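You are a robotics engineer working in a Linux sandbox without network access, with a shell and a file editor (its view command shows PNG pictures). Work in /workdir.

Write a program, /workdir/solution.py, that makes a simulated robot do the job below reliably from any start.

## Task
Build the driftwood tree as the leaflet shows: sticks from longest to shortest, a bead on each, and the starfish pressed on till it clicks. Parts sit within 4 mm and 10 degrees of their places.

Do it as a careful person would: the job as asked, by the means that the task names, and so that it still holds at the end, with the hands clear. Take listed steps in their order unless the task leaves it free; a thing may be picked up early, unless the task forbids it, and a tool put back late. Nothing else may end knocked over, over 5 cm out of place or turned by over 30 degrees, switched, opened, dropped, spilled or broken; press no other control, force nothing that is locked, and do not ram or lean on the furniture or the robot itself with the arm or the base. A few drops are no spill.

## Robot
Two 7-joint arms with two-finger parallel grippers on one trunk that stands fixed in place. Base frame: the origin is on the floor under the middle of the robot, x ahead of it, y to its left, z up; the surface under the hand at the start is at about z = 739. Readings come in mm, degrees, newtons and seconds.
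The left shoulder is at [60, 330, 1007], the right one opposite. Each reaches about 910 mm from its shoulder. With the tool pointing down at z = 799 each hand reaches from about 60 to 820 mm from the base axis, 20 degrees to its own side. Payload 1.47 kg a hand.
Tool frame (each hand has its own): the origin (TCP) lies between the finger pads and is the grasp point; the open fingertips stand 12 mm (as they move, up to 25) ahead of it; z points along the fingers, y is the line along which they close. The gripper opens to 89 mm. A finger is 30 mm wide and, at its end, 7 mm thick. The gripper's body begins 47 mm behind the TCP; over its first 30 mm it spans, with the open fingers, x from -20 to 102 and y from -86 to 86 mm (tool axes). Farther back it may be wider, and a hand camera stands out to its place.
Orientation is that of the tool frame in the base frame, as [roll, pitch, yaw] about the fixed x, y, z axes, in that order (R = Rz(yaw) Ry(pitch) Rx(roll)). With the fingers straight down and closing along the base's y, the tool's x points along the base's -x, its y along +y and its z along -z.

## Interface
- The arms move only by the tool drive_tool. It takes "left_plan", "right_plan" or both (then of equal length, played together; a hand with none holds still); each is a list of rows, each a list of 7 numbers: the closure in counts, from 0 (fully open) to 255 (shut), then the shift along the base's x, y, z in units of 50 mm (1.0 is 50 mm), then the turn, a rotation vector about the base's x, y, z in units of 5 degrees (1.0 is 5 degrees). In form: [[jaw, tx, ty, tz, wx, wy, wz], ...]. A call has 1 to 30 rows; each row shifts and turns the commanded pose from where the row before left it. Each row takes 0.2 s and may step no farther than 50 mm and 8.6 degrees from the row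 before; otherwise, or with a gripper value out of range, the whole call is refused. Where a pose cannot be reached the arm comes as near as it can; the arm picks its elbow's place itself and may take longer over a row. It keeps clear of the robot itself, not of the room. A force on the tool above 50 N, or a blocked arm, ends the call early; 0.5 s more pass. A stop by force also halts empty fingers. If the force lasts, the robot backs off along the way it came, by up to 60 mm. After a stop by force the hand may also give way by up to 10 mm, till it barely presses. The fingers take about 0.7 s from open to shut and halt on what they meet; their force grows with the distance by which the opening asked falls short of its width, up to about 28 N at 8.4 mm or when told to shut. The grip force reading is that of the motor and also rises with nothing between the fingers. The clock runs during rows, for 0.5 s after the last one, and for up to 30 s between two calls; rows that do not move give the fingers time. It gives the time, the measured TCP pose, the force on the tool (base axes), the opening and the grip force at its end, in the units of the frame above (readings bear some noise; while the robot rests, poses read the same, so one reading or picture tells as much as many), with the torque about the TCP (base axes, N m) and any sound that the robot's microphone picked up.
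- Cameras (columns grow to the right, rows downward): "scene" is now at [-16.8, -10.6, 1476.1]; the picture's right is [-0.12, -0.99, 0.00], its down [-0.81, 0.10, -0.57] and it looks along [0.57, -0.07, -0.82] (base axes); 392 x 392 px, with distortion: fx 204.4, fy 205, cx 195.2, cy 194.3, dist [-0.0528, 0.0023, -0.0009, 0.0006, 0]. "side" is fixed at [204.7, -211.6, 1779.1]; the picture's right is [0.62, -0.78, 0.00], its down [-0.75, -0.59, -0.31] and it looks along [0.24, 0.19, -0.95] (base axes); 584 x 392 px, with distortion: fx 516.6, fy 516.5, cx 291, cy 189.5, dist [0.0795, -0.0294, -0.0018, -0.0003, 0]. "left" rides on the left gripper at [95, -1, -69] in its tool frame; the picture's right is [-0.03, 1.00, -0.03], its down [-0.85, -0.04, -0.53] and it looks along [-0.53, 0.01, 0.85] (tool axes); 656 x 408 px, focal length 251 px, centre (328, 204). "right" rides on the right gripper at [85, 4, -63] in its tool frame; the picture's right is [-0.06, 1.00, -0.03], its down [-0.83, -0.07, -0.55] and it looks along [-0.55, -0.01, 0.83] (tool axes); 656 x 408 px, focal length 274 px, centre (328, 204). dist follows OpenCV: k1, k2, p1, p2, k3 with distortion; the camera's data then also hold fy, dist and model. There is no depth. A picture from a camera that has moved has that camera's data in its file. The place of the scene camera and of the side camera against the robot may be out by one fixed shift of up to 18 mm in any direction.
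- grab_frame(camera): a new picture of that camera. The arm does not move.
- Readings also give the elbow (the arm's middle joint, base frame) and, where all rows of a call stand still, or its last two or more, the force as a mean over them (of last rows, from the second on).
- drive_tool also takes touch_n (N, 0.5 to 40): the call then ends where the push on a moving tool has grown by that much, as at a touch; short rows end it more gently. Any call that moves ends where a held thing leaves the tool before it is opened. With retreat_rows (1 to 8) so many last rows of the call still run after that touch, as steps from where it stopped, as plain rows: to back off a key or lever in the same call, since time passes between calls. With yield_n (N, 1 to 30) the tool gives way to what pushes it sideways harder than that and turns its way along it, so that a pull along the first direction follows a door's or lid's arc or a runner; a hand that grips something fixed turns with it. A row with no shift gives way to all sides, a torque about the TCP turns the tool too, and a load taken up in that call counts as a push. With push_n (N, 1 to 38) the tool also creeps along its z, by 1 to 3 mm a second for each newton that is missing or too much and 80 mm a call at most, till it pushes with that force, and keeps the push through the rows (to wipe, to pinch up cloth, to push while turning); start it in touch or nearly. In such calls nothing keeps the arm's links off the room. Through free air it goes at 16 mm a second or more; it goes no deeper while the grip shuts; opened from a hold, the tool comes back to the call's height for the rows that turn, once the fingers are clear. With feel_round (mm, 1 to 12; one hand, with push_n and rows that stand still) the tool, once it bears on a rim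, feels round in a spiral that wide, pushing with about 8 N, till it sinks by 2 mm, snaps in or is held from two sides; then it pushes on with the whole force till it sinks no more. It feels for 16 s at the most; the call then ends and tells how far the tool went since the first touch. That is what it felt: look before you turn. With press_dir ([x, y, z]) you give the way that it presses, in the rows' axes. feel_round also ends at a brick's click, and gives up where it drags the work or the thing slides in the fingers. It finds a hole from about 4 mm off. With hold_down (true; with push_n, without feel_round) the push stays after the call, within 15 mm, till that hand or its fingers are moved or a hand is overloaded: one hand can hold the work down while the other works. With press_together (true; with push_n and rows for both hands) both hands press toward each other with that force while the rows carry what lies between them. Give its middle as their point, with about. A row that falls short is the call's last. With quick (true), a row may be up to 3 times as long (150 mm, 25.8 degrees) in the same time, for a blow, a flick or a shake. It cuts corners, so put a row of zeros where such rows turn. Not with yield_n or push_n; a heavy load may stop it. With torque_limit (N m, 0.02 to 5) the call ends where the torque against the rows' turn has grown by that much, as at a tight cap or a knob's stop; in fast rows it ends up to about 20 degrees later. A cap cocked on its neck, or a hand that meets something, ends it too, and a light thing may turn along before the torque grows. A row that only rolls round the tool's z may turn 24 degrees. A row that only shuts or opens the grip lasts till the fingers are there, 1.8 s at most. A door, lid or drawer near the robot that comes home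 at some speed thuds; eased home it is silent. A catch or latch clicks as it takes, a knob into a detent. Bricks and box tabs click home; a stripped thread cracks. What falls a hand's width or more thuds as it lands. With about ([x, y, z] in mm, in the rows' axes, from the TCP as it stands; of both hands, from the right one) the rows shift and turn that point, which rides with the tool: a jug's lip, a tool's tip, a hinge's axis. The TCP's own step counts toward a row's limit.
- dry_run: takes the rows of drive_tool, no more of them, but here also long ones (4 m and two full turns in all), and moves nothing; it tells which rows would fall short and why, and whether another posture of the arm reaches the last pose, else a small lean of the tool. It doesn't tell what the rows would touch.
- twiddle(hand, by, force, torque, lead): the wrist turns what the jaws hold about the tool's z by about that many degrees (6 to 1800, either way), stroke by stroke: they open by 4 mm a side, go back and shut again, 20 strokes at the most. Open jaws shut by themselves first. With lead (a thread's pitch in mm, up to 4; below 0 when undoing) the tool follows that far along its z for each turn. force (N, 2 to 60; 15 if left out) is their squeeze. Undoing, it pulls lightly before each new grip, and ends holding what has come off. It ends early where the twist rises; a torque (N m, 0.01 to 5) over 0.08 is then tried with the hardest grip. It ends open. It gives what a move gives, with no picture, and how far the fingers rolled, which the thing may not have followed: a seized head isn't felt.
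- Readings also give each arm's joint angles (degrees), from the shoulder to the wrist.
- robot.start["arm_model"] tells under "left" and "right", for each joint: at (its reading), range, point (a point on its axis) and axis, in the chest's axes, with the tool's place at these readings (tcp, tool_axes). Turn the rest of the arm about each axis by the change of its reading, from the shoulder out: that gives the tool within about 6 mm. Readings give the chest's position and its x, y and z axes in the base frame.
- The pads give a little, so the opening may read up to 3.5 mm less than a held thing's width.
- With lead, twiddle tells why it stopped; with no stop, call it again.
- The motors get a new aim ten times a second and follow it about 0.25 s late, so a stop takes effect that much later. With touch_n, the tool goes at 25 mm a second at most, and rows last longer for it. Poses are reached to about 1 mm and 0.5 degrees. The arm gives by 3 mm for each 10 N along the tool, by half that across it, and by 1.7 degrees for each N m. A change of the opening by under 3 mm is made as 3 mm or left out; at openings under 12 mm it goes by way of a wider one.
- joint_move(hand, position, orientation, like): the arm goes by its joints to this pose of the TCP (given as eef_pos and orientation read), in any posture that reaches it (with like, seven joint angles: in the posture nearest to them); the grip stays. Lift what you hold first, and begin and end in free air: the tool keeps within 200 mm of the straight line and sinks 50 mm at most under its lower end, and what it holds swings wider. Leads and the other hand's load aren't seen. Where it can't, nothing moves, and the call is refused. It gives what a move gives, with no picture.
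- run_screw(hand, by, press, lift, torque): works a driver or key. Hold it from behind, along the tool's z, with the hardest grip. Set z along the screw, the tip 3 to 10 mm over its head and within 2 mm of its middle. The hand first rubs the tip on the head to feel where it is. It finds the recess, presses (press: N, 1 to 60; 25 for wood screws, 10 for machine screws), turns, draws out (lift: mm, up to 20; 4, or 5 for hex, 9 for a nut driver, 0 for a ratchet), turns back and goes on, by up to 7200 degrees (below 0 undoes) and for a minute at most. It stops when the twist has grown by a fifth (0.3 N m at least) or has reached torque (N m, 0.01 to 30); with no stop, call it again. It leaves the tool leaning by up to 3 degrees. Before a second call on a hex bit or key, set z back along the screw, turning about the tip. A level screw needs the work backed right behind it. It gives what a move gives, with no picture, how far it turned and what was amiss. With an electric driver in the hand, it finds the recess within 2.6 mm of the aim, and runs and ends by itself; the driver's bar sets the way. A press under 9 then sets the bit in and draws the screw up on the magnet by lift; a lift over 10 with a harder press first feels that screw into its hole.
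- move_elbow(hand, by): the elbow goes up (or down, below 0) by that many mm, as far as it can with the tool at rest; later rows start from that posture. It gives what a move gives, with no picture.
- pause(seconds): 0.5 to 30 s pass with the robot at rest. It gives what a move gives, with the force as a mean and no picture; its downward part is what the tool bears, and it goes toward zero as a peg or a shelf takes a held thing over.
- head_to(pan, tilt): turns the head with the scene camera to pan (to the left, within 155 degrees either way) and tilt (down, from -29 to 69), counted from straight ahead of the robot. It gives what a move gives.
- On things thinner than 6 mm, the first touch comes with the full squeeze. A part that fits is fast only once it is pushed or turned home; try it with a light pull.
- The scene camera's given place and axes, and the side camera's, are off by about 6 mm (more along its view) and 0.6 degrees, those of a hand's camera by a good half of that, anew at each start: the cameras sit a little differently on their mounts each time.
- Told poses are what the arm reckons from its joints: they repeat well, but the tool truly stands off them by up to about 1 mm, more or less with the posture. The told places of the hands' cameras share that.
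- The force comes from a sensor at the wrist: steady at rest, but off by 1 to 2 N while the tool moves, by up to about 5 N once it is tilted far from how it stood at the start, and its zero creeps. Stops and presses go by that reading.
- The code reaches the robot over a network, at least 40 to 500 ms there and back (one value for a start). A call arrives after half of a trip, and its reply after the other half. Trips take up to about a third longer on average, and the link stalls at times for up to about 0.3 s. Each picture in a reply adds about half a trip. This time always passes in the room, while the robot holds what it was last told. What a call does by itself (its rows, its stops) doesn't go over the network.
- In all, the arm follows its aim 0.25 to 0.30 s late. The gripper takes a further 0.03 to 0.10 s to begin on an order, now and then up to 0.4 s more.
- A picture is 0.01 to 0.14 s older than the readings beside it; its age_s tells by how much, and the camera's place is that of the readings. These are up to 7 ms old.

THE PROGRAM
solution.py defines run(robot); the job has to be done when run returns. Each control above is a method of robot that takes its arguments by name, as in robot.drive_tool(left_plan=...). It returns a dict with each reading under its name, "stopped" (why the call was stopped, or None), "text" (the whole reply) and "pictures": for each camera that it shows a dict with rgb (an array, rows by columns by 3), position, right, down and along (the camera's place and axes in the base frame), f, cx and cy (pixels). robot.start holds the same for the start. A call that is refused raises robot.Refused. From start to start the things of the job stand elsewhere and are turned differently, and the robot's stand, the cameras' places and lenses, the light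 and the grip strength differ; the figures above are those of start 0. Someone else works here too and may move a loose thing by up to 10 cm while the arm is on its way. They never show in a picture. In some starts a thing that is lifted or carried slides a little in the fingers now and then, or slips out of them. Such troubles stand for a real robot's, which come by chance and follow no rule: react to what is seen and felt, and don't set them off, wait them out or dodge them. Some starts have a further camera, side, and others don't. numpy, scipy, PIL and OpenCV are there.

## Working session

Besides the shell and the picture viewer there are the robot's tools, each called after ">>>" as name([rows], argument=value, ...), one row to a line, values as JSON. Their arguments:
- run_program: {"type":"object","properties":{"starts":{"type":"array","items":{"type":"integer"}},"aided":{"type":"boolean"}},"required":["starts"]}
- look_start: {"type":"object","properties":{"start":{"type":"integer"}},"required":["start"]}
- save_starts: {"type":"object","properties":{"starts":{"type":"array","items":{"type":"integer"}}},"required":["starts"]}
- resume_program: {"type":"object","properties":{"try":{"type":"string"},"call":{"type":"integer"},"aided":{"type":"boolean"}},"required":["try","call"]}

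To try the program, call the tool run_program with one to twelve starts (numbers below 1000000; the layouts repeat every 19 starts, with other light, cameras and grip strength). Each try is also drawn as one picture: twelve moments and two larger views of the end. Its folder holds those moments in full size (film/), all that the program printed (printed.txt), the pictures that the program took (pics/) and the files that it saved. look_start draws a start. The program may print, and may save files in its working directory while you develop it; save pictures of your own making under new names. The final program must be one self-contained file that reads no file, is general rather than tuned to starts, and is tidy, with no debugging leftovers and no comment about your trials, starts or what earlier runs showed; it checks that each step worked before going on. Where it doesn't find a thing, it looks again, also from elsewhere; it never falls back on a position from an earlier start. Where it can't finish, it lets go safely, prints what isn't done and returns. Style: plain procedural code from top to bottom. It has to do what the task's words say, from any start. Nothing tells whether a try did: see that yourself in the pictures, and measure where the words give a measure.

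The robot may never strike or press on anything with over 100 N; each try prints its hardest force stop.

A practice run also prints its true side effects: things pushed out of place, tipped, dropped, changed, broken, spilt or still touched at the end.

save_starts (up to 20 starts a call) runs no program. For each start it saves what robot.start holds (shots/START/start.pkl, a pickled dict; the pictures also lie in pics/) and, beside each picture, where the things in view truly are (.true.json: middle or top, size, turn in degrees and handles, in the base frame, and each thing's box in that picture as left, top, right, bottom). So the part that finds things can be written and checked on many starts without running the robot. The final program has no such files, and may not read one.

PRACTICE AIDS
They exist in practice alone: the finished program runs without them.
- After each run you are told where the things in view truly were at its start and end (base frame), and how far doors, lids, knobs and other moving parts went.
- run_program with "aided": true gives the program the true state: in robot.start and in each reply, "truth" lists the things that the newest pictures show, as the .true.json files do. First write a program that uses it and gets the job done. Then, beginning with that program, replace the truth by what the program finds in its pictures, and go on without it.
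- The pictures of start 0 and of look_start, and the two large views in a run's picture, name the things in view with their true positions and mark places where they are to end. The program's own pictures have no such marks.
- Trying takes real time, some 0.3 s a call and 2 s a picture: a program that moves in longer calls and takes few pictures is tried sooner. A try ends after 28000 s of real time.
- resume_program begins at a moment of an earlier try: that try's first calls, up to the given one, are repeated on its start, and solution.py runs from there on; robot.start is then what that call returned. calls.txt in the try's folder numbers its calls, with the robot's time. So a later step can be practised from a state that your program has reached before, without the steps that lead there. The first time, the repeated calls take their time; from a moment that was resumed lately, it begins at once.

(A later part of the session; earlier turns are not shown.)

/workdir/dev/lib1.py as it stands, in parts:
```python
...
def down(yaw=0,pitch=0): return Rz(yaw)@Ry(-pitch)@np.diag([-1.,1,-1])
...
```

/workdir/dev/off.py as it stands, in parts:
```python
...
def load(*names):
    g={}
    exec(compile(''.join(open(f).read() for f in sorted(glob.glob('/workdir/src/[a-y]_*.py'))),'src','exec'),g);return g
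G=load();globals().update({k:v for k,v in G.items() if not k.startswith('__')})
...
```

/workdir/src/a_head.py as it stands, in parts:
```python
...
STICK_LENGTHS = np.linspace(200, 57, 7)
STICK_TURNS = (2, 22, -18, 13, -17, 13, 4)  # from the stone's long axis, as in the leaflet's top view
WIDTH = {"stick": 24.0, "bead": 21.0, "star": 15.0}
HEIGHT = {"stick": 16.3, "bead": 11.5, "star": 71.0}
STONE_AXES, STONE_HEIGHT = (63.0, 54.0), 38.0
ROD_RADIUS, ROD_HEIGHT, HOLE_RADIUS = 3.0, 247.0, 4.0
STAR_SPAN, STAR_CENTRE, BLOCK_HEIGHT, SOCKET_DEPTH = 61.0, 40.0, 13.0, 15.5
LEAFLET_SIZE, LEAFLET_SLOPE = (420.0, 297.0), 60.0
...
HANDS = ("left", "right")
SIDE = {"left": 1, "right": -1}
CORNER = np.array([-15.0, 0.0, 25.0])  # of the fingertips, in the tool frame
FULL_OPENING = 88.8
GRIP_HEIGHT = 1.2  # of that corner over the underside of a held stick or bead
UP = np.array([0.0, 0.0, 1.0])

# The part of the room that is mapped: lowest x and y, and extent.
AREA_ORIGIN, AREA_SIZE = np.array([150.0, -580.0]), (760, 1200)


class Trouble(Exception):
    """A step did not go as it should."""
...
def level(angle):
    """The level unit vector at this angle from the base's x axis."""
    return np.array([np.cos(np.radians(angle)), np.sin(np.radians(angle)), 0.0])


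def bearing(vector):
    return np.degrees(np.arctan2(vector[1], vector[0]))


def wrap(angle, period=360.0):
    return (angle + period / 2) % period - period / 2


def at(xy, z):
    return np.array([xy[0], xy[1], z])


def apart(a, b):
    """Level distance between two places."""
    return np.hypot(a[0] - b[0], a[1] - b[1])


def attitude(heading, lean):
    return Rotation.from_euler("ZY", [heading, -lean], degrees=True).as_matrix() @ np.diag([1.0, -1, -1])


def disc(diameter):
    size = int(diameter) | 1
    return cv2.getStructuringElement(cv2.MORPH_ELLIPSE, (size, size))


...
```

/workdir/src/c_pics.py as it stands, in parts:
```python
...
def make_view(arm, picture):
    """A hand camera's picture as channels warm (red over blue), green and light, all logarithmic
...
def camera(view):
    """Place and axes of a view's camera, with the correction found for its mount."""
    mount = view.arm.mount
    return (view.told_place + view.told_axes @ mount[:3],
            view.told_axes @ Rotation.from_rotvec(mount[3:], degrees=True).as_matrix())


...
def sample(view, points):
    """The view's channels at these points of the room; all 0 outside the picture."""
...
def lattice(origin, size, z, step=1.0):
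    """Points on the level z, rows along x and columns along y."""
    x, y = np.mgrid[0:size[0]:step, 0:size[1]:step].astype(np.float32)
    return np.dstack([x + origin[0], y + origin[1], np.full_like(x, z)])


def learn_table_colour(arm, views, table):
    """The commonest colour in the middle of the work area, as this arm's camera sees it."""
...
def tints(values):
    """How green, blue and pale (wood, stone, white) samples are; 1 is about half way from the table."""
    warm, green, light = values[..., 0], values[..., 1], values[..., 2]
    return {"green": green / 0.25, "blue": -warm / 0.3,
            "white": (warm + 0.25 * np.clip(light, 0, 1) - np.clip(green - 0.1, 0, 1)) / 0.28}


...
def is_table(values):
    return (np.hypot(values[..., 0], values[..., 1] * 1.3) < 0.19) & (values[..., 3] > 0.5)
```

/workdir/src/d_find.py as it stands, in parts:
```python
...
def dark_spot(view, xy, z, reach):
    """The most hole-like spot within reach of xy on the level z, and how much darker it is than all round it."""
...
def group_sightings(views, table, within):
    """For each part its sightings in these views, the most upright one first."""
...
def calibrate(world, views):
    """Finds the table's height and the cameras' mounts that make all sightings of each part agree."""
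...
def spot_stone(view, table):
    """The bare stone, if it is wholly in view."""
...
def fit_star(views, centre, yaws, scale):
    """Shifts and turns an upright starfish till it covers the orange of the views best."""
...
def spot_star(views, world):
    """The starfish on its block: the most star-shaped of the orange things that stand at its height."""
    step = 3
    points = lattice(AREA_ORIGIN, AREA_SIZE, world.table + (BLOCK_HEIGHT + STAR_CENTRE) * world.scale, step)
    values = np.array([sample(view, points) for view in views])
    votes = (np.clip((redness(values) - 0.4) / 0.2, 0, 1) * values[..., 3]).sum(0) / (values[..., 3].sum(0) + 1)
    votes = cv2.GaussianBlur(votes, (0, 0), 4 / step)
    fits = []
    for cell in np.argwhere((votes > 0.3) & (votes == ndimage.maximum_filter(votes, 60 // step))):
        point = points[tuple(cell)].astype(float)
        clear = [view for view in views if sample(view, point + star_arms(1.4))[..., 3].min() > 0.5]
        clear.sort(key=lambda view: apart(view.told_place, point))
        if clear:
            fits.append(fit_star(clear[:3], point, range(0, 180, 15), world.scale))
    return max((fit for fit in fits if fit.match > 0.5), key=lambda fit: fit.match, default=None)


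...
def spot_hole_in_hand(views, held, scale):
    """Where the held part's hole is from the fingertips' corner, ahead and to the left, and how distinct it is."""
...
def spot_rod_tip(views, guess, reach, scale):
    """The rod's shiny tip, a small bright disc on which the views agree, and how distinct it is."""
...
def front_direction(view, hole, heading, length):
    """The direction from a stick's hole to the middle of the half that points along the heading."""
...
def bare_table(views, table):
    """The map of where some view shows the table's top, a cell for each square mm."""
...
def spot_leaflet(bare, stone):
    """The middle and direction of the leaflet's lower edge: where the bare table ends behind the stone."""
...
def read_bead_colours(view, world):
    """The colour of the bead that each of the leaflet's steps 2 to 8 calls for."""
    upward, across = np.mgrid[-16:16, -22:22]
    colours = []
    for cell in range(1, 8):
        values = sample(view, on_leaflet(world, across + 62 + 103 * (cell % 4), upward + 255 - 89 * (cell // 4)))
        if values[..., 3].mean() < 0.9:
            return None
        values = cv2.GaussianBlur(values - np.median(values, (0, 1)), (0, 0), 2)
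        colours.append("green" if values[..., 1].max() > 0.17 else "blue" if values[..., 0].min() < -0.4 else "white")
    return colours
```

View /workdir/view/a.png

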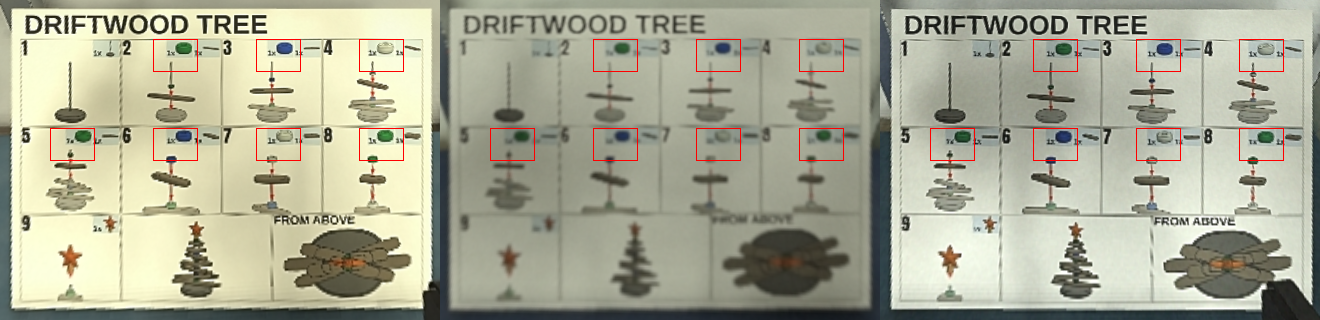

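```bash
cd /workdir; sed -i 's/across + 62 + 103 \* (cell % 4), upward + 255 - 89 \* (cell \/\/ 4)/across + 73 + 100 * (cell % 4), upward + 262 - 88 * (cell \/\/ 4)/; s/fit.match > 0.5)/fit.match > 0.6)/' src/d_find.py; sed -i 's/61.0, 40.0, 13.0, 15.5/61.0, 40.0, 13.4, 15.5/' src/a_head.py
cat > src/b_move.py <<'E'
# ---------------------------------------------------------------- moving a hand

def make_arm(robot, name):
    start = robot.start
    last_joint = start[name + "_joint angles"][6]
    arm = Record(robot=robot, name=name, jaw=0, parked=False, mount=np.zeros(6), table_colour=np.zeros(4, np.float32),
                 heading=SIDE[name] * last_joint,
                 shoulder=np.array(start["chest position"]) + start["arm_model"][name]["point"][0])
    take_readings(arm, start)
    arm.eye = (np.array(start["pictures"][name]["position"]) - arm.tcp) @ arm.axes
    return arm


def take_readings(arm, reply):
    """Notes the hand's state. The heading counts on past half a turn, as the wrist's twist does."""
    arm.tcp = np.array(reply[arm.name + "_eef_pos"], float)
    arm.axes = Rotation.from_euler("xyz", reply[arm.name + "_orientation"], degrees=True).as_matrix()
    arm.corner = arm.tcp + arm.axes @ CORNER
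    arm.heading += wrap(bearing(arm.axes[:, 0]) - arm.heading)
    arm.lean = np.degrees(np.arcsin(arm.axes[2, 0]))
    arm.force = np.array(reply.get(arm.name + "_mean force", reply[arm.name + "_contact_force"]), float)
    arm.opening = reply[arm.name + "_gripper_width"]
    arm.heard = str(reply.get("heard") or "")


def pose_of(arm):
    return np.r_[arm.corner, arm.heading, arm.lean]


def pose_for(arm, corner, heading, lean):
    """A pose as five numbers, its heading taken the way round that twists the wrist least."""
    outward = bearing(corner - arm.shoulder)
    return np.r_[corner, outward + wrap(heading - outward), lean]


def rows_between(start, goal, jaw, step, turn=8.0):
    count = int(max(1, np.ceil(np.linalg.norm((goal - start)[:3]) / step), np.ceil(np.hypot(*(goal - start)[3:]) / turn)))
    poses = np.linspace(start, goal, count + 1)
    axes = np.array([attitude(*pose[3:]) for pose in poses])
    shifts = np.diff(poses[:, :3] - axes @ CORNER, axis=0)
    turns = Rotation.from_matrix(axes[1:] @ axes[:-1].transpose(0, 2, 1)).as_rotvec(degrees=True)
    return np.c_[np.full(count, jaw), shifts / 50, turns / 5].tolist()


def drive(arm, rows, touch=None):
    """Plays rows; tells whether a touch of that force, if one is given, ended them."""
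    arm.parked = False
    options = {"touch_n": touch} if touch else {}
    for first in range(0, len(rows), 30):
        try:
            reply = arm.robot.drive_tool(**{arm.name + "_plan": rows[first:first + 30]}, **options)
        except arm.robot.Refused as refusal:
            raise Trouble(f"a move was refused: {refusal}")
        take_readings(arm, reply)
        if arm.jaw == 255 and arm.opening < 5:
            raise Trouble("the fingers are empty")
        if any("out of reach" in key for key in reply):
            raise Trouble("the arm fell short of a pose")
        if reply["stopped"] and not touch:
            raise Trouble(f"a move was stopped: {reply['stopped']}")
        if reply["stopped"]:
            return True
    return False


def move_to(arm, pose, step=45.0, touch=None):
    return drive(arm, rows_between(pose_of(arm), pose, arm.jaw, step), touch)


def shift(arm, vector, step=45.0, touch=None):
    return move_to(arm, pose_of(arm) + np.r_[vector, 0, 0], step, touch)


def go_to_height(arm, z, step=45.0, touch=None):
    return shift(arm, UP * (z - arm.corner[2]), step, touch)


def settle_at(arm, corner):
    """Brings the corner to a place nearby, and takes out what the arm misses it by."""
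    for _ in range(3):
        shift(arm, corner - arm.corner, 20)
        if apart(corner, arm.corner) < 0.5:
            break


def set_jaw(arm, opening):
    """Sets the opening that the next rows ask for; 0 is the full grip."""
    arm.jaw = int(255 * (1 - opening / FULL_OPENING))


def rest(arm, rows=2):
    drive(arm, [[arm.jaw, 0, 0, 0, 0, 0, 0]] * rows)


def can_reach(arm, poses):
    rows = []
    for start, goal in zip([pose_of(arm)] + poses, poses):
        rows += rows_between(start, goal, arm.jaw, 400, 36)
    try:
        reply = arm.robot.dry_run(**{arm.name + "_plan": rows[:30]})
    except arm.robot.Refused:
        return False
    return not any("fall short" in key for key in reply)


def travel_height(world):
    """A height of the corner at which a hand and its load pass over everything."""
    return world.table + max(ROD_HEIGHT * world.scale, 265) + 30


def rise(world, arm):
    if arm.corner[2] < travel_height(world) - 5:
        go_to_height(arm, travel_height(world))


def park(world, arm):
    if not arm.parked:
        rise(world, arm)
        move_to(arm, np.array([400, SIDE[arm.name] * 470, SURVEY_HEIGHT, 0, 28]))
        arm.parked = True


def make_room_for(world, arm):
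    for other in world.arms.values():
        if other is not arm:
            park(world, other)


E
cat > src/e_plan.py <<'E'
# ---------------------------------------------------------------- choosing a hand and its way of standing

def seat_height(world, built):
    """How high over the table the tree stands with so many sticks and beads on it."""
    return world.scale * (STONE_HEIGHT + (built + 1) // 2 * HEIGHT["stick"] + built // 2 * HEIGHT["bead"])


def footprint(xy, yaw, length, width):
    """The map's cells under a bar with round ends."""
    mask = np.zeros(np.array(AREA_SIZE) // CELL, np.uint8)
    half = level(yaw)[:2] * max(length - width, 0) / 2
    ends = [np.int32(np.round((xy + way * half - AREA_ORIGIN) / CELL))[::-1].tolist() for way in (1, -1)]
    return cv2.line(mask, *ends, 1, int(round(width / CELL))) > 0


def part_footprint(world, part, margin=0.0):
    if part.kind == "stick":
        return footprint(part.xy, part.yaw, part.length + 4 + 2 * margin, 27 * world.scale + 2 * margin)
    length = part.length if part.kind == "star" else 0
    return footprint(part.xy, part.yaw, length + 2 * margin, WIDTH[part.kind] * world.scale + 2 * margin)


def tree_heights(world, built):
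    """The height map of the stone, the rod and the sticks among the first so many parts."""
    stone, scale = world.stone, world.scale
    heights = footprint(stone.xy, stone.yaw, *(2 * scale * np.array(STONE_AXES))) * seat_height(world, 0)
    for number in range((built + 1) // 2):
        cells = footprint(stone.xy, stone.yaw + STICK_TURNS[number], STICK_LENGTHS[number] * scale + 8, 32 * scale)
        heights[cells] = seat_height(world, 2 * number + 1)
    heights[footprint(stone.xy, 0, 0, 26)] = ROD_HEIGHT * scale
    return heights


def map_room(world, bare):
    """Maps the table's free top, and the heights of what stands on it besides the kit."""
    bare = bare[::CELL, ::CELL]
    top = cv2.fillConvexPoly(np.zeros(bare.shape, np.uint8), cv2.convexHull(np.int32(np.argwhere(bare)[:, ::-1])), 1)
    kit = cv2.dilate(np.uint8(tree_heights(world, world.built) > 0), disc(24 / CELL)) > 0
    for part in world.loose:
        if part.kind != "star":
            kit |= part_footprint(world, part, 6)
    others = cv2.morphologyEx(cv2.erode(top, disc(24 / CELL)) & np.uint8(~bare & ~kit), cv2.MORPH_OPEN, disc(5))
    heights = cv2.morphologyEx(others, cv2.MORPH_CLOSE, disc(24 / CELL)) * CLUTTER_HEIGHT
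    if world.block is not None:
        block = footprint(world.block, 0, 0, 100 * world.scale)
        heights[block] = np.minimum(heights[block], BLOCK_HEIGHT * world.scale)
    offsets = lattice(AREA_ORIGIN, AREA_SIZE, 0, CELL) - at(world.leaflet.xy, 0)
    behind, beside = offsets @ level(world.leaflet.yaw), offsets @ level(world.leaflet.yaw + 90)
    sheet = (behind > -2) & (abs(beside) < LEAFLET_SIZE[0] / 2 + 4)
    heights[sheet] = np.minimum(8 + behind[sheet] * np.tan(np.radians(LEAFLET_SLOPE)), 265)
    world.room, world.table_top = heights, cv2.erode(top, disc(60 / CELL), borderValue=0) > 0


def obstacles(world, built=None, without=()):
    """Height maps of all that is in the way (of the tree only if built is given), widened by each of the margins."""
    heights = world.room if built is None else np.maximum(world.room, tree_heights(world, built))
    for part in world.loose:
        if not any(part is other for other in without):
            height = HEIGHT[part.kind] + (BLOCK_HEIGHT if part.kind == "star" else 0)
            heights = np.maximum(heights, part_footprint(world, part) * height * world.scale)
    return {margin: cv2.dilate(np.float32(heights), disc(2 * margin / CELL)) for margin in (2, 8, 18, 30)}


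def block_points(xs, ys, zs, step):
    axes = [np.linspace(low, high, int((high - low) / step) + 2) for low, high in (xs, ys, zs)]
    return np.array(np.meshgrid(*axes)).reshape(3, -1).T


def hand_points(opening):
    """Points in the tool frame on the fingers, and on the rest of the hand up to the wrist."""
    inner = opening / 2
    finger = np.vstack([block_points((-15, 15), (inner, inner + 8), (15, 25), 4),
                        block_points((-15, 15), (inner, inner + 14), (-15, 15), 5)])
    hand = np.vstack([block_points((-18, 18), (-inner - 38, inner + 38), (-48, -15), 12),
                      block_points((-22, 108), (-55, 55), (-90, -48), 16),
                      block_points((-58, 45), (-45, 45), (-126, -80), 12),
                      block_points((-48, 48), (-48, 48), (-200, -126), 16)])
    return np.vstack([finger, finger * [1, -1, 1]]), hand


def arm_points(arm, pose):
    """Points on the underside of wherever the wrist and the forearm may be."""
    axes = attitude(*pose[3:])
    wrist = pose[:3] - WRIST_BEHIND * axes[:, 2]
    back = arm.shoulder - wrist
    span = np.linalg.norm(back)
    bend = np.arccos(np.clip((span ** 2 + FOREARM ** 2 - UPPER_ARM ** 2) / (2 * span * FOREARM), -1, 1))
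    climb = np.arcsin(back[2] / span) + 0.7 * bend
    forearm = wrist + np.outer(np.arange(0, 300, 30), level(bearing(back)) * np.cos(climb) + UP * np.sin(climb))
    joint = wrist + WRIST_OFFSET * np.array([level(a) for a in range(0, 360, 30)]) @ axes.T
    bowl = np.array([level(a) * np.cos(dip) - UP * np.sin(dip) for a in range(0, 360, 60) for dip in (0.3, 1.1)])
    return (np.vstack([forearm, joint])[:, None] + ARM_RADIUS * bowl).reshape(-1, 3)


def lift_needed(world, arm, pose, opening, maps, roomy=False):
    """By how much a hand would have to stay above this pose to be clear of everything, also on its way down."""
    axes = attitude(*pose[3:])
    groups = [pose[:3] + (points - CORNER) @ axes.T for points in hand_points(opening)] + [arm_points(arm, pose)]
    lift = 0.0
    for points, margin, gap in zip(groups, (8, 18, 30) if roomy else (2, 8, 18), (2, 4, 6)):
        below = ndimage.map_coordinates(maps[margin], ((points[:, :2] - AREA_ORIGIN) / CELL).T, order=0)
        lift = max(lift, np.max((world.table + below + gap - points[:, 2])[below > 0], initial=0.0))
    return lift


def strain(arm, pose):
    """How awkward a pose is for the arm; infinite where it is plainly out of reach."""
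    wrist = pose[:3] - WRIST_BEHIND * attitude(*pose[3:])[:, 2]
    span = np.hypot(apart(wrist, arm.shoulder), 170)
    twist = abs(wrap(pose[3] - bearing(wrist - arm.shoulder)))
    if not 250 < span < 700 or twist > 150 or wrist[0] < 110:
        return np.inf
    return ((span - 470) / 170) ** 4 + (twist / 90) ** 2 + (max(0, 260 - wrist[0]) / 100) ** 2


def passing_lean(arm):
    """The least lean at which the rod passes in front of the hand's camera."""
    out, back = arm.eye[0] - CORNER[0], CORNER[2] - arm.eye[2]
    return min(np.degrees(np.arctan2(out, back) + np.arcsin(17.5 / np.hypot(out, back))), 58.5)


def leans_for(world, arm, built):
    """The leans with which the next part can be led down to its seat."""
    if built == 14:
        return [36, 46]
    bare_rod = ROD_HEIGHT * world.scale - seat_height(world, built)
    return [passing_lean(arm)] + [40] * (bare_rod < 115)


def open_width(world, part):
    return WIDTH[part.kind] * world.scale + 16


def grip_height(world, part):
    """How high over the table the fingertips' corner is when it grips this part."""
    return BLOCK_HEIGHT * world.scale + STAR_GRIP_HEIGHT if part.kind == "star" else GRIP_HEIGHT


def headings_along(part, yaw):
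    return range(0, 360, 15) if part.kind == "bead" else (yaw, yaw + 180)


def stances(world, arm, part, corner, headings, lean, maps, most_lift=0.0):
    """The ways in which an arm can stand at a place, best first, as records of cost, pose and lift."""
    found = []
    for heading in headings:
        pose = pose_for(arm, corner, heading, lean)
        cost = strain(arm, pose)
        lift = lift_needed(world, arm, pose, open_width(world, part), maps) if cost < np.inf else np.inf
        if lift <= most_lift:
            cramped = lift_needed(world, arm, pose, open_width(world, part), maps, roomy=True) > 0
            found.append(Record(cost=cost + 1.5 * cramped + 3 * (lift > 0) + lift / 10, pose=pose, lift=lift))
    return sorted(found, key=lambda stance: stance.cost)


def grips(world, arm, part, lean, maps):
    corner = at(part.xy, world.table + grip_height(world, part))
    return stances(world, arm, part, corner, headings_along(part, part.yaw), lean, maps)


def wanted_yaw(world, built):
    return world.stone.yaw + (STICK_TURNS[built // 2] if built < 14 else 0)


def placings(world, part, built):
    """For each arm and lean, the ways to stand at the seat of the next part."""
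    maps = obstacles(world, without=[part])
    seat = at(world.stone.xy, world.table + seat_height(world, built) + GRIP_HEIGHT)
    headings = headings_along(part, wanted_yaw(world, built))
    return [(arm, lean, stances(world, arm, part, seat, headings, lean, maps, most_lift=60))
            for arm in world.arms.values() for lean in leans_for(world, arm, built)]


def ways_to_tree(world, part, ends, maps):
    """The ways to take a part from where it lies to the tree in one grip."""
    return [Record(arm=arm, part=part, grip=grip, end=end, cost=grip.cost + end.cost + 0.3 * arm.parked)
            for arm, lean, stands in ends if stands
            for grip in grips(world, arm, part, lean, maps)[:5:2] for end in stands[:2]]


def ways_aside(world, part, built):
    """The ways to lay a part down elsewhere, so that it can go on a tree of so many parts in one grip."""
    now, then = obstacles(world, world.built, [part]), obstacles(world, built, [part])
    ends = placings(world, part, built)
    starts = [(arm, grip) for arm in world.arms.values() for lean in (30, 10, -10)
              for grip in grips(world, arm, part, lean, now)[:2]]
    spots = np.vstack([part.xy, np.mgrid[300:700:25, -350:400:25].reshape(2, -1).T])
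    spots = sorted(spots, key=lambda xy: apart(xy, part.xy) + 1.5 * apart(xy, (470, 0)))
    reach = np.linspace(-0.5, 0.5, 15)[:, None] * (part.length - 20 if part.kind == "stick" else 0)
    free = world.table_top & (then[30] == 0)
    ways = []
    for xy in spots:
        for yaw in range(0, 180, 15 if part.kind == "stick" else 180):
            if not ndimage.map_coordinates(free, ((xy + reach * level(yaw)[:2] - AREA_ORIGIN) / CELL).T, order=0).all():
                continue
            laid = Record(**{**vars(part), "xy": xy, "yaw": yaw})
            onward = min((way.cost for way in ways_to_tree(world, laid, ends, then)), default=None)
            if onward is None:
                continue
            here = [Record(arm=arm, part=part, grip=grip, end=end,
                           cost=grip.cost + end.cost + onward + apart(xy, part.xy) / 300 + (30 - grip.pose[4]) / 40)
                    for arm, grip in starts for end in grips(world, arm, laid, grip.pose[4], now)[:1]]
            ways += sorted(here, key=lambda way: way.cost)[:2]
        if len(ways) > 24 or not starts:
            break
    return ways


def raised(pose, z):
    return np.r_[pose[:2], z, pose[3:]]


def first_reachable(world, ways):
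    """The best of these ways that its arm can follow from where it is."""
    high = travel_height(world)
    for way in sorted(ways, key=lambda way: way.cost)[:16]:
        make_room_for(world, way.arm)
        grip, end = way.grip.pose, way.end.pose
        if can_reach(way.arm, [raised(grip, high), grip, raised(grip, high), raised(end, high), end, raised(end, high)]):
            return way
    return None


E
cat > src/f_look.py <<'E'
# ---------------------------------------------------------------- looking round

def look(arm):
    return make_view(arm, arm.robot.grab_frame(camera=arm.name)["pictures"][arm.name])


def look_from(world, xy, headings=range(0, 360, 30), lean=32, height=SURVEY_HEIGHT):
    """A view with a hand's camera over this place, taken by whichever arm gets there more easily."""
    options = []
    for arm in world.arms.values():
        for heading in headings:
            corner = at(xy - (attitude(heading, lean) @ (arm.eye - CORNER))[:2], height)
            pose = pose_for(arm, corner, heading, lean)
            options.append((strain(arm, pose) + arm.parked, arm, pose))
    for _, arm, pose in sorted(options, key=lambda option: option[0])[:8]:
        make_room_for(world, arm)
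        rise(world, arm)
        if can_reach(arm, [pose]):
            set_jaw(arm, FULL_OPENING)
            move_to(arm, pose)
            return look(arm)
    raise Trouble("no camera gets to where it has to look")


def sweep(world, aside):
    """Views of the whole work area from both hands; aside shifts the places they are taken from."""
    views = []
    for arm in sorted(world.arms.values(), key=lambda arm: arm.parked):
        make_room_for(world, arm)
        rise(world, arm)
        set_jaw(arm, FULL_OPENING)
        own = []
        for x, y, heading, lean in SURVEY_POSES:
            pose = np.array([x + aside, SIDE[arm.name] * (y + aside), SURVEY_HEIGHT, SIDE[arm.name] * heading, lean])
            if can_reach(arm, [pose]):
                move_to(arm, pose)
                own.append(look(arm))
        if own:
            learn_table_colour(arm, own, world.table)
        views += own
    return views


def update_parts(world, views):
    """Brings the list of loose parts up to date with what these views show."""
    seen = [group[0] for group in group_sightings(views, world.table, 10)]
    for part in seen:
        part.xy = part.hole
        part.number = abs(STICK_LENGTHS * world.scale - part.length).argmin() if part.kind == "stick" else None
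    star = spot_star(views, world)
    if star:
        star.number = 0
        seen.append(star)
        world.block = star.xy

    def outdated(old):
        middle = at(old.xy, world.table + grip_height(world, old) + 7) + 7 * np.array([level(a) for a in range(0, 360, 45)])
        return (any(new.colour == old.colour and (apart(new.xy, old.xy) < 15 if old.kind == "bead" else new.number == old.number)
                    for new in seen) or any(is_table(sample(view, middle)).mean() > 0.6 for view in views))

    world.loose = seen + [old for old in world.loose if not outdated(old)]


def first_survey(world, aside):
    """Finds the table, the kit and the leaflet, and reads the leaflet."""
    views = sweep(world, aside)
    calibrate(world, views)
    lengths = [group[0].length for group in group_sightings(views, world.table, 10) if group[0].kind == "stick"]
    stones = [stone for stone in (spot_stone(view, world.table) for view in views) if stone]
    if len(lengths) < 4 or not stones:
        raise Trouble("the stone or the sticks are not in sight")
    world.scale = min(np.arange(0.88, 1.22, 0.002),
                      key=lambda scale: np.abs(np.subtract.outer(lengths, STICK_LENGTHS * scale)).min(1).sum())
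    views.append(look_from(world, min(stones, key=lambda stone: stone.slant).xy))
    world.stone = spot_stone(views[-1], world.table)
    if not world.stone:
        raise Trouble("the stone is not in sight from above")
    world.loose = []
    update_parts(world, views)
    bare = bare_table(views, world.table)
    world.leaflet = spot_leaflet(bare, world.stone)
    map_room(world, bare)
    front = world.leaflet.xy - (120 + aside) * level(world.leaflet.yaw)[:2]
    world.colours = read_bead_colours(look_from(world, front, world.leaflet.yaw + np.array([-15, 0, 15]), 58), world)
    if len(world.loose) != 15:
        raise Trouble(f"{len(world.loose)} parts are in sight instead of 15")
    if sorted(world.colours or []) != sorted(part.colour for part in world.loose if part.kind == "bead"):
        raise Trouble("the beads on the leaflet are not those on the table")


def look_again(world, near, attempt):
    """After a surprise: a look from over the place, and over the whole table if that isn't the first."""
    if attempt == 0 and near is not None:
        update_parts(world, [look_from(world, near)])
        return
    views = sweep(world, 35 * (attempt % 3 - 1))
    update_parts(world, views)
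    map_room(world, bare_table(views, world.table))


E
cat > src/g_act.py <<'E'
# ---------------------------------------------------------------- handling parts

def check_from_above(world, arm, part):
    """Measures a part once more from just over it; gives where to grip it and the direction that it shows."""
    view = look(arm)
    if part.kind == "star":
        star = fit_star([view], at(part.xy, world.table + (BLOCK_HEIGHT + STAR_CENTRE) * world.scale), [part.yaw], world.scale)
        xy, direction, there = star.xy, star.yaw, star.match > 0.6
    else:
        top = world.table + HEIGHT[part.kind] * world.scale
        xy, depth = dark_spot(view, part.xy, top, 7)
        rim = sample(view, at(xy, top) + 7 * np.array([level(a) for a in range(0, 360, 30)]))
        direction = front_direction(view, at(xy, top - 8), arm.heading, part.length) if part.kind == "stick" else part.yaw
        there = depth > 0.1 and np.median(tints(rim)[part.colour.replace("wood", "white")]) > 1 and direction is not None
    if not there or apart(xy, part.xy) > 6 or abs(wrap(direction - part.yaw, 180)) > 10:
        raise Trouble(f"the {part.kind} is no longer where it was")
    return xy, direction


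def pick_up(world, arm, part, pose):
    """Grips a part at its hole; gives a record of what is held and how it is turned in the fingers."""
    set_jaw(arm, open_width(world, part))
    move_to(arm, raised(pose, travel_height(world)))
    move_to(arm, raised(pose, world.table + (115 if part.kind == "star" else 80)))
    xy, direction = check_from_above(world, arm, part)
    settle_at(arm, at(xy, arm.corner[2]))
    if go_to_height(arm, world.table + grip_height(world, part) + 7, touch=4):
        raise Trouble(f"something is in the way to the {part.kind}")
    if part.kind == "star":
        go_to_height(arm, world.table + grip_height(world, part), 2, touch=4)
    elif go_to_height(arm, world.table - 7, 1.5, touch=3) and arm.corner[2] < world.table + 4.5:
        shift(arm, UP * (GRIP_HEIGHT + 0.3))
    else:
        raise Trouble("the table is not felt where it was seen")
    set_jaw(arm, 0)
    rest(arm)
    held = Record(kind=part.kind, length=part.length, turn=wrap(part.yaw - arm.heading, 180), width=arm.opening,
                  home=pose_of(arm), on_rod=False)
    if abs(arm.opening - WIDTH[part.kind] * world.scale) > 5:
        raise Trouble(f"the fingers did not close on the {part.kind}")
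    if part.kind == "stick":
        gripped = front_direction(look(arm), arm.corner + 7 * UP, arm.heading, part.length)
        if gripped is None:
            raise Trouble("the stick does not lie along the fingers")
        held.turn += wrap(gripped - direction)
    world.held = held
    return held


def put_down(world, arm, pose):
    """Sets the held part on the table and lets go of it."""
    move_to(arm, raised(pose, travel_height(world)))
    move_to(arm, raised(pose, pose[2] + 50))
    if not go_to_height(arm, pose[2] + 7, touch=4):
        go_to_height(arm, pose[2] - 7, 1.5, touch=3)
    let_go(world, arm)


def let_go(world, arm):
    set_jaw(arm, world.held.width + 16)
    world.held = None
    rest(arm)
    shift(arm, 20 * UP, 10)
    rise(world, arm)


def aim_at_rod(world, arm, held, heading, lean):
    """Looks at the rod's tip from both sides; gives the place of the corner that sets the held part's hole on it."""
    tip = at(world.stone.xy, world.table + ROD_HEIGHT * world.scale)
    views = []
    for side in (1, -1):
        corner = tip + 30 * UP - 25 * level(heading) + 38 * side * level(heading + 90)
        move_to(arm, np.r_[corner, heading, lean])
        rest(arm, 1)
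        views.append(look(arm))
    tip, clearness = spot_rod_tip(views, tip, 8, world.scale)
    if clearness < 0.25:
        raise Trouble("the rod's tip is not where it was")
    world.stone.xy = tip[:2]
    if held.kind == "star":
        centres = [view.corner + UP * (STAR_CENTRE * world.scale - STAR_GRIP_HEIGHT) for view in views]
        fits = [fit_star([view], centre, [heading], world.scale) for view, centre in zip(views, centres)]
        offset = np.mean([fit.xy - view.corner[:2] for fit, view in zip(fits, views)], 0)
        held.turn = np.mean([fit.yaw for fit in fits]) - arm.heading
        return tip - level(heading) * (offset @ level(heading)[:2]) + UP * STAR_GRIP_HEIGHT
    (ahead, left), clearness = spot_hole_in_hand(views, held, world.scale)
    return tip - ahead * level(heading) - left * level(heading + 90) + UP * GRIP_HEIGHT


def start_on_rod(arm, aim, depth):
    """Lowers the hole over the rod's tip, trying places round the aim if it bears on the rim."""
    misses = [np.zeros(3)] + [radius * level(arm.heading + a) for radius, count in ((1.8, 6), (3.6, 10))
                              for a in np.arange(count) * 360 / count]
    for miss in misses:
        settle_at(arm, aim + miss + 7 * UP)
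        if not go_to_height(arm, aim[2] - depth, 1.5, touch=4):
            return
        go_to_height(arm, aim[2] + 7, 10)
    raise Trouble("the hole does not go over the rod")


def lead_down(world, arm, seat, lift):
    """Leads a threaded part down the rod till it bears on the tree, or to lift above that."""
    for _ in range(6):
        if not go_to_height(arm, seat + max(lift, 8), touch=6):
            break
        rest(arm)
        shift(arm, UP + np.clip(at(arm.force, 0) * 0.2, -1, 1))
    else:
        raise Trouble("the part sticks on the rod")
    if lift == 0 and not go_to_height(arm, seat - 8, 1.5, touch=3):
        raise Trouble("the part found no seat")


def press_home(world, arm, aim):
    """Presses the starfish straight down, a little harder each time, till it clicks."""
    give = arm.axes @ np.diag([0.15, 0.15, 0.3]) @ arm.axes.T  # the arm's, in mm for each newton
    rest(arm)
    unloaded = arm.force
    go_to_height(arm, aim[2] - SOCKET_DEPTH * world.scale - 4, 1, touch=6)
    for _ in range(24):
        if "snap" in arm.heard or "click" in arm.heard:
            shift(arm, give @ (arm.force - unloaded))
            return True
        force = arm.force - unloaded
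        if force[2] > 42 or arm.corner[2] < aim[2] - SOCKET_DEPTH * world.scale - 5:
            break
        shift(arm, give @ (at(force, 0) - 5 * UP))
    shift(arm, give @ (arm.force - unloaded))
    return False


def add_to_tree(world, way):
    """Takes a part from the table to its seat on the tree."""
    arm, lean = way.arm, way.grip.pose[4]
    held = pick_up(world, arm, way.part, way.grip.pose)
    shift(arm, 25 * UP, 10)
    rise(world, arm)
    heading = way.end.pose[3] - (held.turn if held.kind != "bead" else 0)
    aim = aim_at_rod(world, arm, held, heading, lean)
    start_on_rod(arm, aim, 7)
    held.on_rod = True
    if held.kind == "star":
        if not press_home(world, arm, aim):
            raise Trouble("the starfish did not click")
    else:
        lead_down(world, arm, way.end.pose[2], way.end.lift)
    let_go(world, arm)
    world.loose = [part for part in world.loose if part is not way.part]
    world.built += 1


def lay_aside(world, part, built):
    """Lays a part where a hand can get at it when the tree has so many parts."""
    way = first_reachable(world, ways_aside(world, part, built))
    if not way:
        raise Trouble(f"no hand can get at a {part.kind}")
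    held = pick_up(world, way.arm, part, way.grip.pose)
    rise(world, way.arm)
    put_down(world, way.arm, way.end.pose)
    part.xy, part.yaw = way.end.pose[:2], way.end.pose[3] + held.turn


def make_safe(world):
    """After trouble: a part still held goes back where it came from, and the hands rise clear."""
    for arm in world.arms.values():
        if arm.parked:
            continue
        if world.held and arm.opening > 5 and not world.held.on_rod:
            rise(world, arm)
            put_down(world, arm, world.held.home)
        elif arm.jaw == 255:
            set_jaw(arm, 40)
            rest(arm)
        world.held = None
        rise(world, arm)


E
cat > src/h_run.py <<'E'
# ---------------------------------------------------------------- the job

def parts_for(world, built):
    """The loose parts that would do as the next one on a tree of so many."""
    if built == 14:
        return [part for part in world.loose if part.kind == "star"]
    if built % 2:
        return [part for part in world.loose if part.colour == world.colours[built // 2]]
    return [part for part in world.loose if part.kind == "stick" and part.number == built // 2]


def shut_in_part(world):
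    """A part that no hand could grip under the branches by the time of its turn, and that turn."""
    for part in world.loose:
        turn = max((built for built in range(world.built, 14) if any(part is p for p in parts_for(world, built))), default=0)
        if turn > world.built:
            maps = obstacles(world, turn, world.loose)
            covered = (tree_heights(world, turn)[part_footprint(world, part, 4)] > seat_height(world, 0)).any()
            if covered or not any(grips(world, arm, part, lean, maps) for arm in world.arms.values() for lean in (30, 10, -10)):
                return part, turn
    return None, None


def next_step(world):
    """Puts the next part on the tree, or does what has to come before that."""
    part, turn = shut_in_part(world) if world.built < 5 else (None, None)
    if part:
        world.busy_at = part.xy
        lay_aside(world, part, turn)
        return
    parts = parts_for(world, world.built)
    if not parts:
        world.busy_at = None
        raise Trouble("the next part is not in sight")
    ways = [way for part in parts for way in
            ways_to_tree(world, part, placings(world, part, world.built), obstacles(world, world.built, [part]))]
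    way = first_reachable(world, ways)
    world.busy_at = (way.part if way else parts[0]).xy
    if way:
        add_to_tree(world, way)
    else:
        lay_aside(world, parts[0], world.built)


def run(robot):
    world = Record(arms={name: make_arm(robot, name) for name in HANDS}, table=739.0, scale=1.2,
                   built=0, loose=[], block=None, held=None, busy_at=None)
    for arm in world.arms.values():
        rise(world, arm)
    first_survey(world, 0)
    attempt = 0
    while world.built < 15 and attempt < 4:
        built = world.built
        try:
            next_step(world)
        except Trouble as trouble:
            print(trouble)
            make_safe(world)
            look_again(world, world.busy_at, attempt)
            attempt += 1
        if world.built > built:
            attempt = 0
    for arm in world.arms.values():
        if not arm.parked:
            shift(arm, 60 * UP)
        park(world, arm)
E
python - <<'E'
s=open('/workdir/src/a_head.py').read()
s=s.replace("UP = np.array([0.0, 0.0, 1.0])\n","""STAR_GRIP_HEIGHT = 6.0  # and over that of the starfish's socket
UPPER_ARM, FOREARM, WRIST_OFFSET, WRIST_BEHIND, ARM_RADIUS = 298.0, 351.0, 76.0, 272.0, 50.0
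SURVEY_HEIGHT = 1075.0
SURVEY_POSES = ((400, 230, -120, 22), (430, 70, -60, 42), (560, 230, 0, 32), (380, 330, 50, 32))  # left hand's
UP = np.array([0.0, 0.0, 1.0])
""").replace("(760, 1200)\n","(760, 1200)\nCELL = 2  # of the height maps\nCLUTTER_HEIGHT = 45.0  # taken for things that are not of the kit\n")
open('/workdir/src/a_head.py','w').write(s)
E
cat > src/z_dev.py <<'E'


# ======== DEV TAIL ========
import pickle, time, traceback, builtins
_LOG=open('log.txt','w');_S={'t':0,'n':0,'truth':{}};_VIEWS=[]
def _f(x):
    if isinstance(x,np.ndarray): return str(np.round(x.astype(float),1).tolist()) if x.size<9 else 'arr'
    if isinstance(x,(float,np.floating)): return str(round(float(x),2))
    if isinstance(x,(list,tuple)): return '('+' '.join(_f(y) for y in x[:16])+')'
    if isinstance(x,Record):
        if hasattr(x,'shoulder'): return x.name
        if hasattr(x,'lens'): return 'view%d'%getattr(x,'n',-1)
        if hasattr(x,'arms'): return ''
        return '{'+' '.join(k+'='+_f(v) for k,v in vars(x).items() if k not in('view','pixel','slant','hole','breadth','home'))+'}'
    return str(x)
def log(*a): builtins.print('%d %.0f'%(_S['n'],_S['t']),*[_f(x) for x in a],file=_LOG,flush=True)
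def print(*a): log('PRINT',*a);builtins.print(*a)
class _Robot:
    def __init__(s,r): s.r=r;s.start=r.start;s.Refused=r.Refused
    def __getattr__(s,name):
        def call(**k):
            r=getattr(s.r,name)(**k);_S['n']+=1;_S['t']=r.get('time_s',_S['t'])
            extra={a:b for a,b in r.items() if not a.startswith(('left_','right_','chest','head ','truth','pict','text','time','stopped')) and 'joints allow' not in a}
            if name=='dry_run':
                if any('short' in a for a in r): log('  DRY',str(extra)[:230])
            elif name=='grab_frame': _S['truth']=r.get('truth')
            else:
                h=k.get('hand') or ('left' if 'left_plan' in k else 'right')
                R=Rotation.from_euler('xyz',r[h+'_orientation'],degrees=True).as_matrix()
                log('    mv',h[0],np.array(r[h+'_eef_pos'])+R@CORNER,round(bearing(R[:,0])),'F',r[h+'_contact_force'],'w',r[h+'_gripper_width'],[int(a) for a in r[h+'_joint angles']],'el',int(r[h+'_elbow'][2]),(r['stopped'] or '')[:70],extra or '')
            return r
        return call
def _wrap(name,pre=False):
    f=globals()[name]
    def g(*a,**k):
        if pre: log('>'+name,*a)
        t=time.process_time();r=f(*a,**k);t=time.process_time()-t
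        if not pre: log(' ',name,'->',r if not(isinstance(r,list) and len(r)>7) else len(r),'cpu %.1f'%t if t>1 else '')
        return r
    globals()[name]=g
for _n in _POST: _wrap(_n)
for _n in _PRE: _wrap(_n,True)
_look=look
def look(arm):
    v=_look(arm);v.n=_S['n'];w=_S.get('w')
    _VIEWS.append(dict(n=v.n,hand=arm.name,tcp=arm.tcp,axes=arm.axes,opening=arm.opening,heading=arm.heading,mount=arm.mount,colour=arm.table_colour,truth=_S['truth'],
        by=traceback.extract_stack()[-2].name,table=w.table,scale=w.scale,built=w.built,stone=getattr(w,'stone',None) and w.stone.xy.copy(),held=w.held and w.held.kind))
    pickle.dump(_VIEWS,open('views.pkl','wb'))
    if _S['truth']: log('   truth',[(t['name'][:9],t['centre'],t['yaw'],t['tilt']) for t in _S['truth'] if apart(t['centre'],arm.corner)<20 or 'base' in t['name']])
    return v
_fs=first_survey
def first_survey(w,a):
    _S['w']=w
    try:_fs(w,a)
    finally:
        log('SURVEY',w.table,w.scale,getattr(w,'stone',0),getattr(w,'leaflet',0),getattr(w,'colours',0),[(a.mount,a.eye,passing_lean(a)) for a in w.arms.values()])
        for p in w.loose: log('   ',p)
        strip=lambda r:Record(**{k:v for k,v in vars(r).items() if k not in('robot','view')})
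        pickle.dump(Record(**{**vars(w),'arms':{k:strip(a) for k,a in w.arms.items()},'loose':[strip(p) for p in w.loose]}),open('world.pkl','wb'))
_run=run
def run(robot):
    t=time.time()
    try:_run(_Robot(robot))
    except Exception: log(traceback.format_exc());raise
    finally: log('END real',time.time()-t,'cpu',time.process_time())
E
cat > dev/build.sh <<'E'
#!/bin/bash
# build.sh [clean]
cd /workdir; cat src/[a-y]_*.py > solution.py
if [ "$1" != clean ]; then cat dev/wraps.py src/z_dev.py >> solution.py; fi
python -m py_compile solution.py && wc -l solution.py
E
cat > dev/wraps.py <<'E'
_POST='check_from_above front_direction spot_rod_tip spot_hole_in_hand aim_at_rod first_reachable pick_up press_home ways_aside'.split()
_PRE='add_to_tree lay_aside make_safe look_again start_on_rod lead_down'.split()
E
chmod +x dev/build.sh; dev/build.sh
```

```text
1182 solution.py
```

>>> run_program(starts=[1], aided=true)

```text
start 1: the program crashed; ended at 49 s after 33 calls; force stops 0; side effects: none; picture: runs/011_start1/film.png
truly, at the start (base frame, mm): stone tree base middle [490.0, 5.0, 860.0], turned 171.0 degrees; driftwood stick middle [583.0, 96.0, 744.0], turned 91.0 degrees; sea glass bead middle [395.0, -186.0, 742.0], turned -64.0 degrees; driftwood stick middle [453.0, 190.0, 744.0], turned -99.0 degrees; sea glass bead middle [347.0, -233.0, 742.0], turned 112.0 degrees; driftwood stick middle [333.0, 277.0, 744.0], turned 141.0 degrees; sea glass bead middle [357.0, -83.0, 742.0], turned -158.0 degrees; driftwood stick middle [596.0, -167.0, 744.0], turned -83.0 degrees; sea glass bead middle [609.0, -26.0, 742.0], turned 66.0 degrees; driftwood stick middle [298.0, 99.0, 744.0], turned 172.0 degrees; sea glass bead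 middle [447.0, -206.0, 742.0], turned -95.0 degrees; driftwood stick middle [545.0, 264.0, 744.0], turned -173.0 degrees; sea glass bead middle [297.0, -153.0, 742.0], turned -25.0 degrees; driftwood stick middle [435.0, -112.0, 744.0], turned 5.0 degrees; sea glass bead middle [378.0, -154.0, 742.0], turned 66.0 degrees; starfish topper middle [538.0, -243.0, 785.0], turned -56.0 degrees
truly, at the end (base frame, mm): stone tree base middle [490.0, 5.0, 860.0], turned 171.0 degrees; driftwood stick middle [583.0, 96.0, 744.0], turned 91.0 degrees; sea glass bead middle [395.0, -186.0, 742.0], turned -64.0 degrees; driftwood stick middle [453.0, 190.0, 744.0], turned -99.0 degrees; sea glass bead middle [347.0, -233.0, 742.0], turned 112.0 degrees; driftwood stick middle [333.0, 277.0, 744.0], turned 141.0 degrees; sea glass bead middle [357.0, -83.0, 742.0], turned -158.0 degrees; driftwood stick middle [596.0, -167.0, 744.0], turned -83.0 degrees; sea glass bead middle [609.0, -26.0, 742.0], turned 66.0 degrees; driftwood stick middle [298.0, 99.0, 744.0], turned 172.0 degrees; driftwood stick middle [545.0, 264.0, 744.0], turned -173.0 degrees; sea glass bead middle [297.0, -153.0, 742.0], turned -25.0 degrees; driftwood stick middle [435.0, -112.0, 744.0], turned 5.0 degrees; sea glass bead middle [378.0, -154.0, 742.0], turned 66.0 degrees; starfish topper middle [538.0, -243.0, 785.0], turned -56.0 degrees; leaflet middle [748.0, 33.0, 869.0], turned -87.0 degrees
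Traceback (most recent call last):
  File "solution.py", line 1180, in run
    try:_run(_Robot(robot))
        ~~~~^^^^^^^^^^^^^^^
  File "solution.py", line 1104, in run
    next_step(world)
    ~~~~~~~~~^^^^^^^
  File "solution.py", line 1078, in next_step
    lay_aside(world, part, turn)
    ~~~~~~~~~^^^^^^^^^^^^^^^^^^^
  File "solution.py", line 1154, in g
    t=time.process_time();r=f(*a,**k);t=time.process_time()-t
                            ~^^^^^^^^
  File "solution.py", line 1026, in lay_aside
    way = first_reachable(world, ways_aside(world, part, built))
                                 ~~~~~~~~~~^^^^^^^^^^^^^^^^^^^^
  File "solution.py", line 1154, in g
    t=time.process_time();r=f(*a,**k);t=time.process_time()-t
                            ~^^^^^^^^
  File "solution.py", line 732, in ways_aside
    ends = placings(world, part, built)
  File "solution.py", line 719, in placings
    for arm in world.arms.values() for lean in leans_for(world, arm, built)]
                                               ~~~~~~~~~^^^^^^^^^^^^^^^^^^^
  File "solution.py", line 675, in leans_for
    return [passing_lean(arm)] + [40] * (bare_rod < 115)
                                 ~~~~~^~~~~~~~~~~~~~~~~~
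TypeError: can't multiply sequence by non-int of type 'numpy.bool'
```

```bash
cd /workdir; sed -i 's/return \[passing_lean(arm)\] + \[40\] \* (bare_rod < 115)/return [passing_lean(arm), 40] if bare_rod < 115 else [passing_lean(arm)]/' src/e_plan.py; wc -l src/*; cut -c1-260 runs/011_start1/log.txt | grep -v truth | head -20; dev/build.sh
cat > dev/plan_sim.py <<'E'
import sys;sys.path.insert(0,'/workdir/dev')
from off import *
import time
def sim(w,verbose=True):
    out=[]
    G['first_reachable']=lambda w,ways:min(ways,key=lambda a:a.cost,default=None)
    def add(w,way):
        out.append('%s%d%s:%.1f%s'%(way.part.kind[0],w.built,way.arm.name[0],way.cost,' LIFT%d'%way.end.lift if way.end.lift else ''))
        w.loose=[p for p in w.loose if p is not way.part];w.built+=1
        for a in w.arms.values():a.parked=a is not way.arm
    def aside(w,part,built):
        t=time.time();way=G['first_reachable'](w,G['ways_aside'](w,part,built))
        if not way: raise Trouble('no way %s %s'%(part.kind,part.xy))
        out.append('[ASIDE %s%d %s->%s lean %d %.1f %.0fs]'%(part.kind,built,part.xy.astype(int),way.end.pose[:2].astype(int),way.grip.pose[4],way.cost,time.time()-t))
        part.xy,part.yaw=way.end.pose[:2],way.end.pose[3]
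    G['add_to_tree']=add;G['lay_aside']=aside
    try:
        for _ in range(30):
            if w.built==15:break
            next_step(w)
    except Trouble as e: out.append('FAIL '+str(e))
    return out
if __name__=='__main__':
    for f in sys.argv[1:]:
        t=time.time();print(f,*sim(pickle.load(open(f,'rb'))),round(time.time()-t))
E
python dev/plan_sim.py runs/011_start1/world.pkl
```

```text
   88 src/a_head.py
  128 src/b_move.py
   98 src/c_pics.py
  234 src/d_find.py
  223 src/e_plan.py
  100 src/f_look.py
  178 src/g_act.py
   66 src/h_run.py
   65 src/z_dev.py
 1180 total
1 1     mv l [454.1, 146.4, 1065.8] -180 F (-0.3 -0.3 -0.2) w 88.8 (48 -11 -19 108 -3 82 -150) el 1303  
2 7     mv r [399.7, -470.2, 1074.6] 0 F (-0.4 0.0 0.2) w 88.8 (-2 -44 -19 139 -4 56 -18) el 1251  
4 10     mv l [400.0, 229.4, 1074.2] -120 F (-0.2 0.2 0.4) w 88.8 (35 -20 -25 114 12 91 -109) el 1298  
7 13     mv l [430.4, 70.4, 1075.6] -60 F (-0.3 0.0 0.1) w 88.8 (29 -31 -1 138 32 40 -51) el 1285  
10 16     mv l [559.9, 230.0, 1075.1] 0 F (0.0 0.0 0.4) w 88.8 (-8 -17 19 124 0 41 11) el 1301  
13 19     mv l [380.0, 330.4, 1074.1] 50 F (-0.2 0.4 -0.2) w 88.8 (-20 -52 25 141 -4 66 51) el 1224  
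15 22     mv l [400.4, 469.3, 1075.7] -1 F (0.1 -0.3 -0.3) w 88.8 (0 -45 -20 139 -6 57 -17) el 1249  
17 27     mv r [400.2, -229.1, 1075.3] 120 F (0.1 0.0 -0.8) w 88.8 (52 -24 -38 114 6 90 -102) el 1291  
20 30     mv r [429.8, -71.5, 1074.4] 60 F (-1.4 0.4 0.0) w 88.8 (40 -32 -11 139 23 37 -44) el 1282  
23 33     mv r [560.8, -229.3, 1075.3] 0 F (-0.5 0.5 0.5) w 88.8 (3 -16 9 123 -5 41 16) el 1302  
26 37     mv r [379.7, -329.4, 1075.1] -50 F (-0.2 0.0 0.4) w 88.8 (-9 -48 19 140 -12 68 59) el 1238  
29 43     mv r [454.5, -16.4, 1075.9] 30 F (-0.7 0.4 0.4) w 88.8 (22 -19 15 125 0 40 8) el 1299  
32 48     mv r [549.4, 25.4, 1074.8] 18 F (-1.0 0.3 1.1) w 88.8 (-13 -9 46 125 -54 9 67) el 1302  
33 48 SURVEY 736.74 1.01 {xy=[491.4, 4.8] yaw=-10.1 length=127.69 width=90.27} {xy=[650.7, 27.0] yaw=3.43} (green white blue green white blue green) (([-0.1, -1.9, 0.7, 0.1, -0.0, 0.8] [95.7, 2.9, -66.8] 57.32) ([1.3, -2.7, -0.1, 0.1, -0.2, -0.0] [90.7, -0.5, 
33 48     {xy=[377.9, -153.8] yaw=30.67 length=23.48 width=18.52 kind=bead colour=green number=None}
33 48     {xy=[393.9, -185.4] yaw=-51.04 length=24.83 width=18.56 kind=bead colour=green number=None}
33 48     {xy=[434.7, -111.6] yaw=7.58 length=57.68 width=24.22 kind=stick colour=wood number=6}
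33 48     {xy=[596.4, -167.5] yaw=-83.15 length=129.64 width=24.74 kind=stick colour=wood number=3}
33 48     {xy=[346.2, -232.6] yaw=39.43 length=23.7 width=18.44 kind=bead colour=white number=None}
33 48     {xy=[545.0, 264.9] yaw=2.71 length=81.78 width=24.32 kind=stick colour=wood number=5}
1182 solution.py
runs/011_start1/world.pkl FAIL no way bead [608.50724638 -25.1873706 ] 0
```

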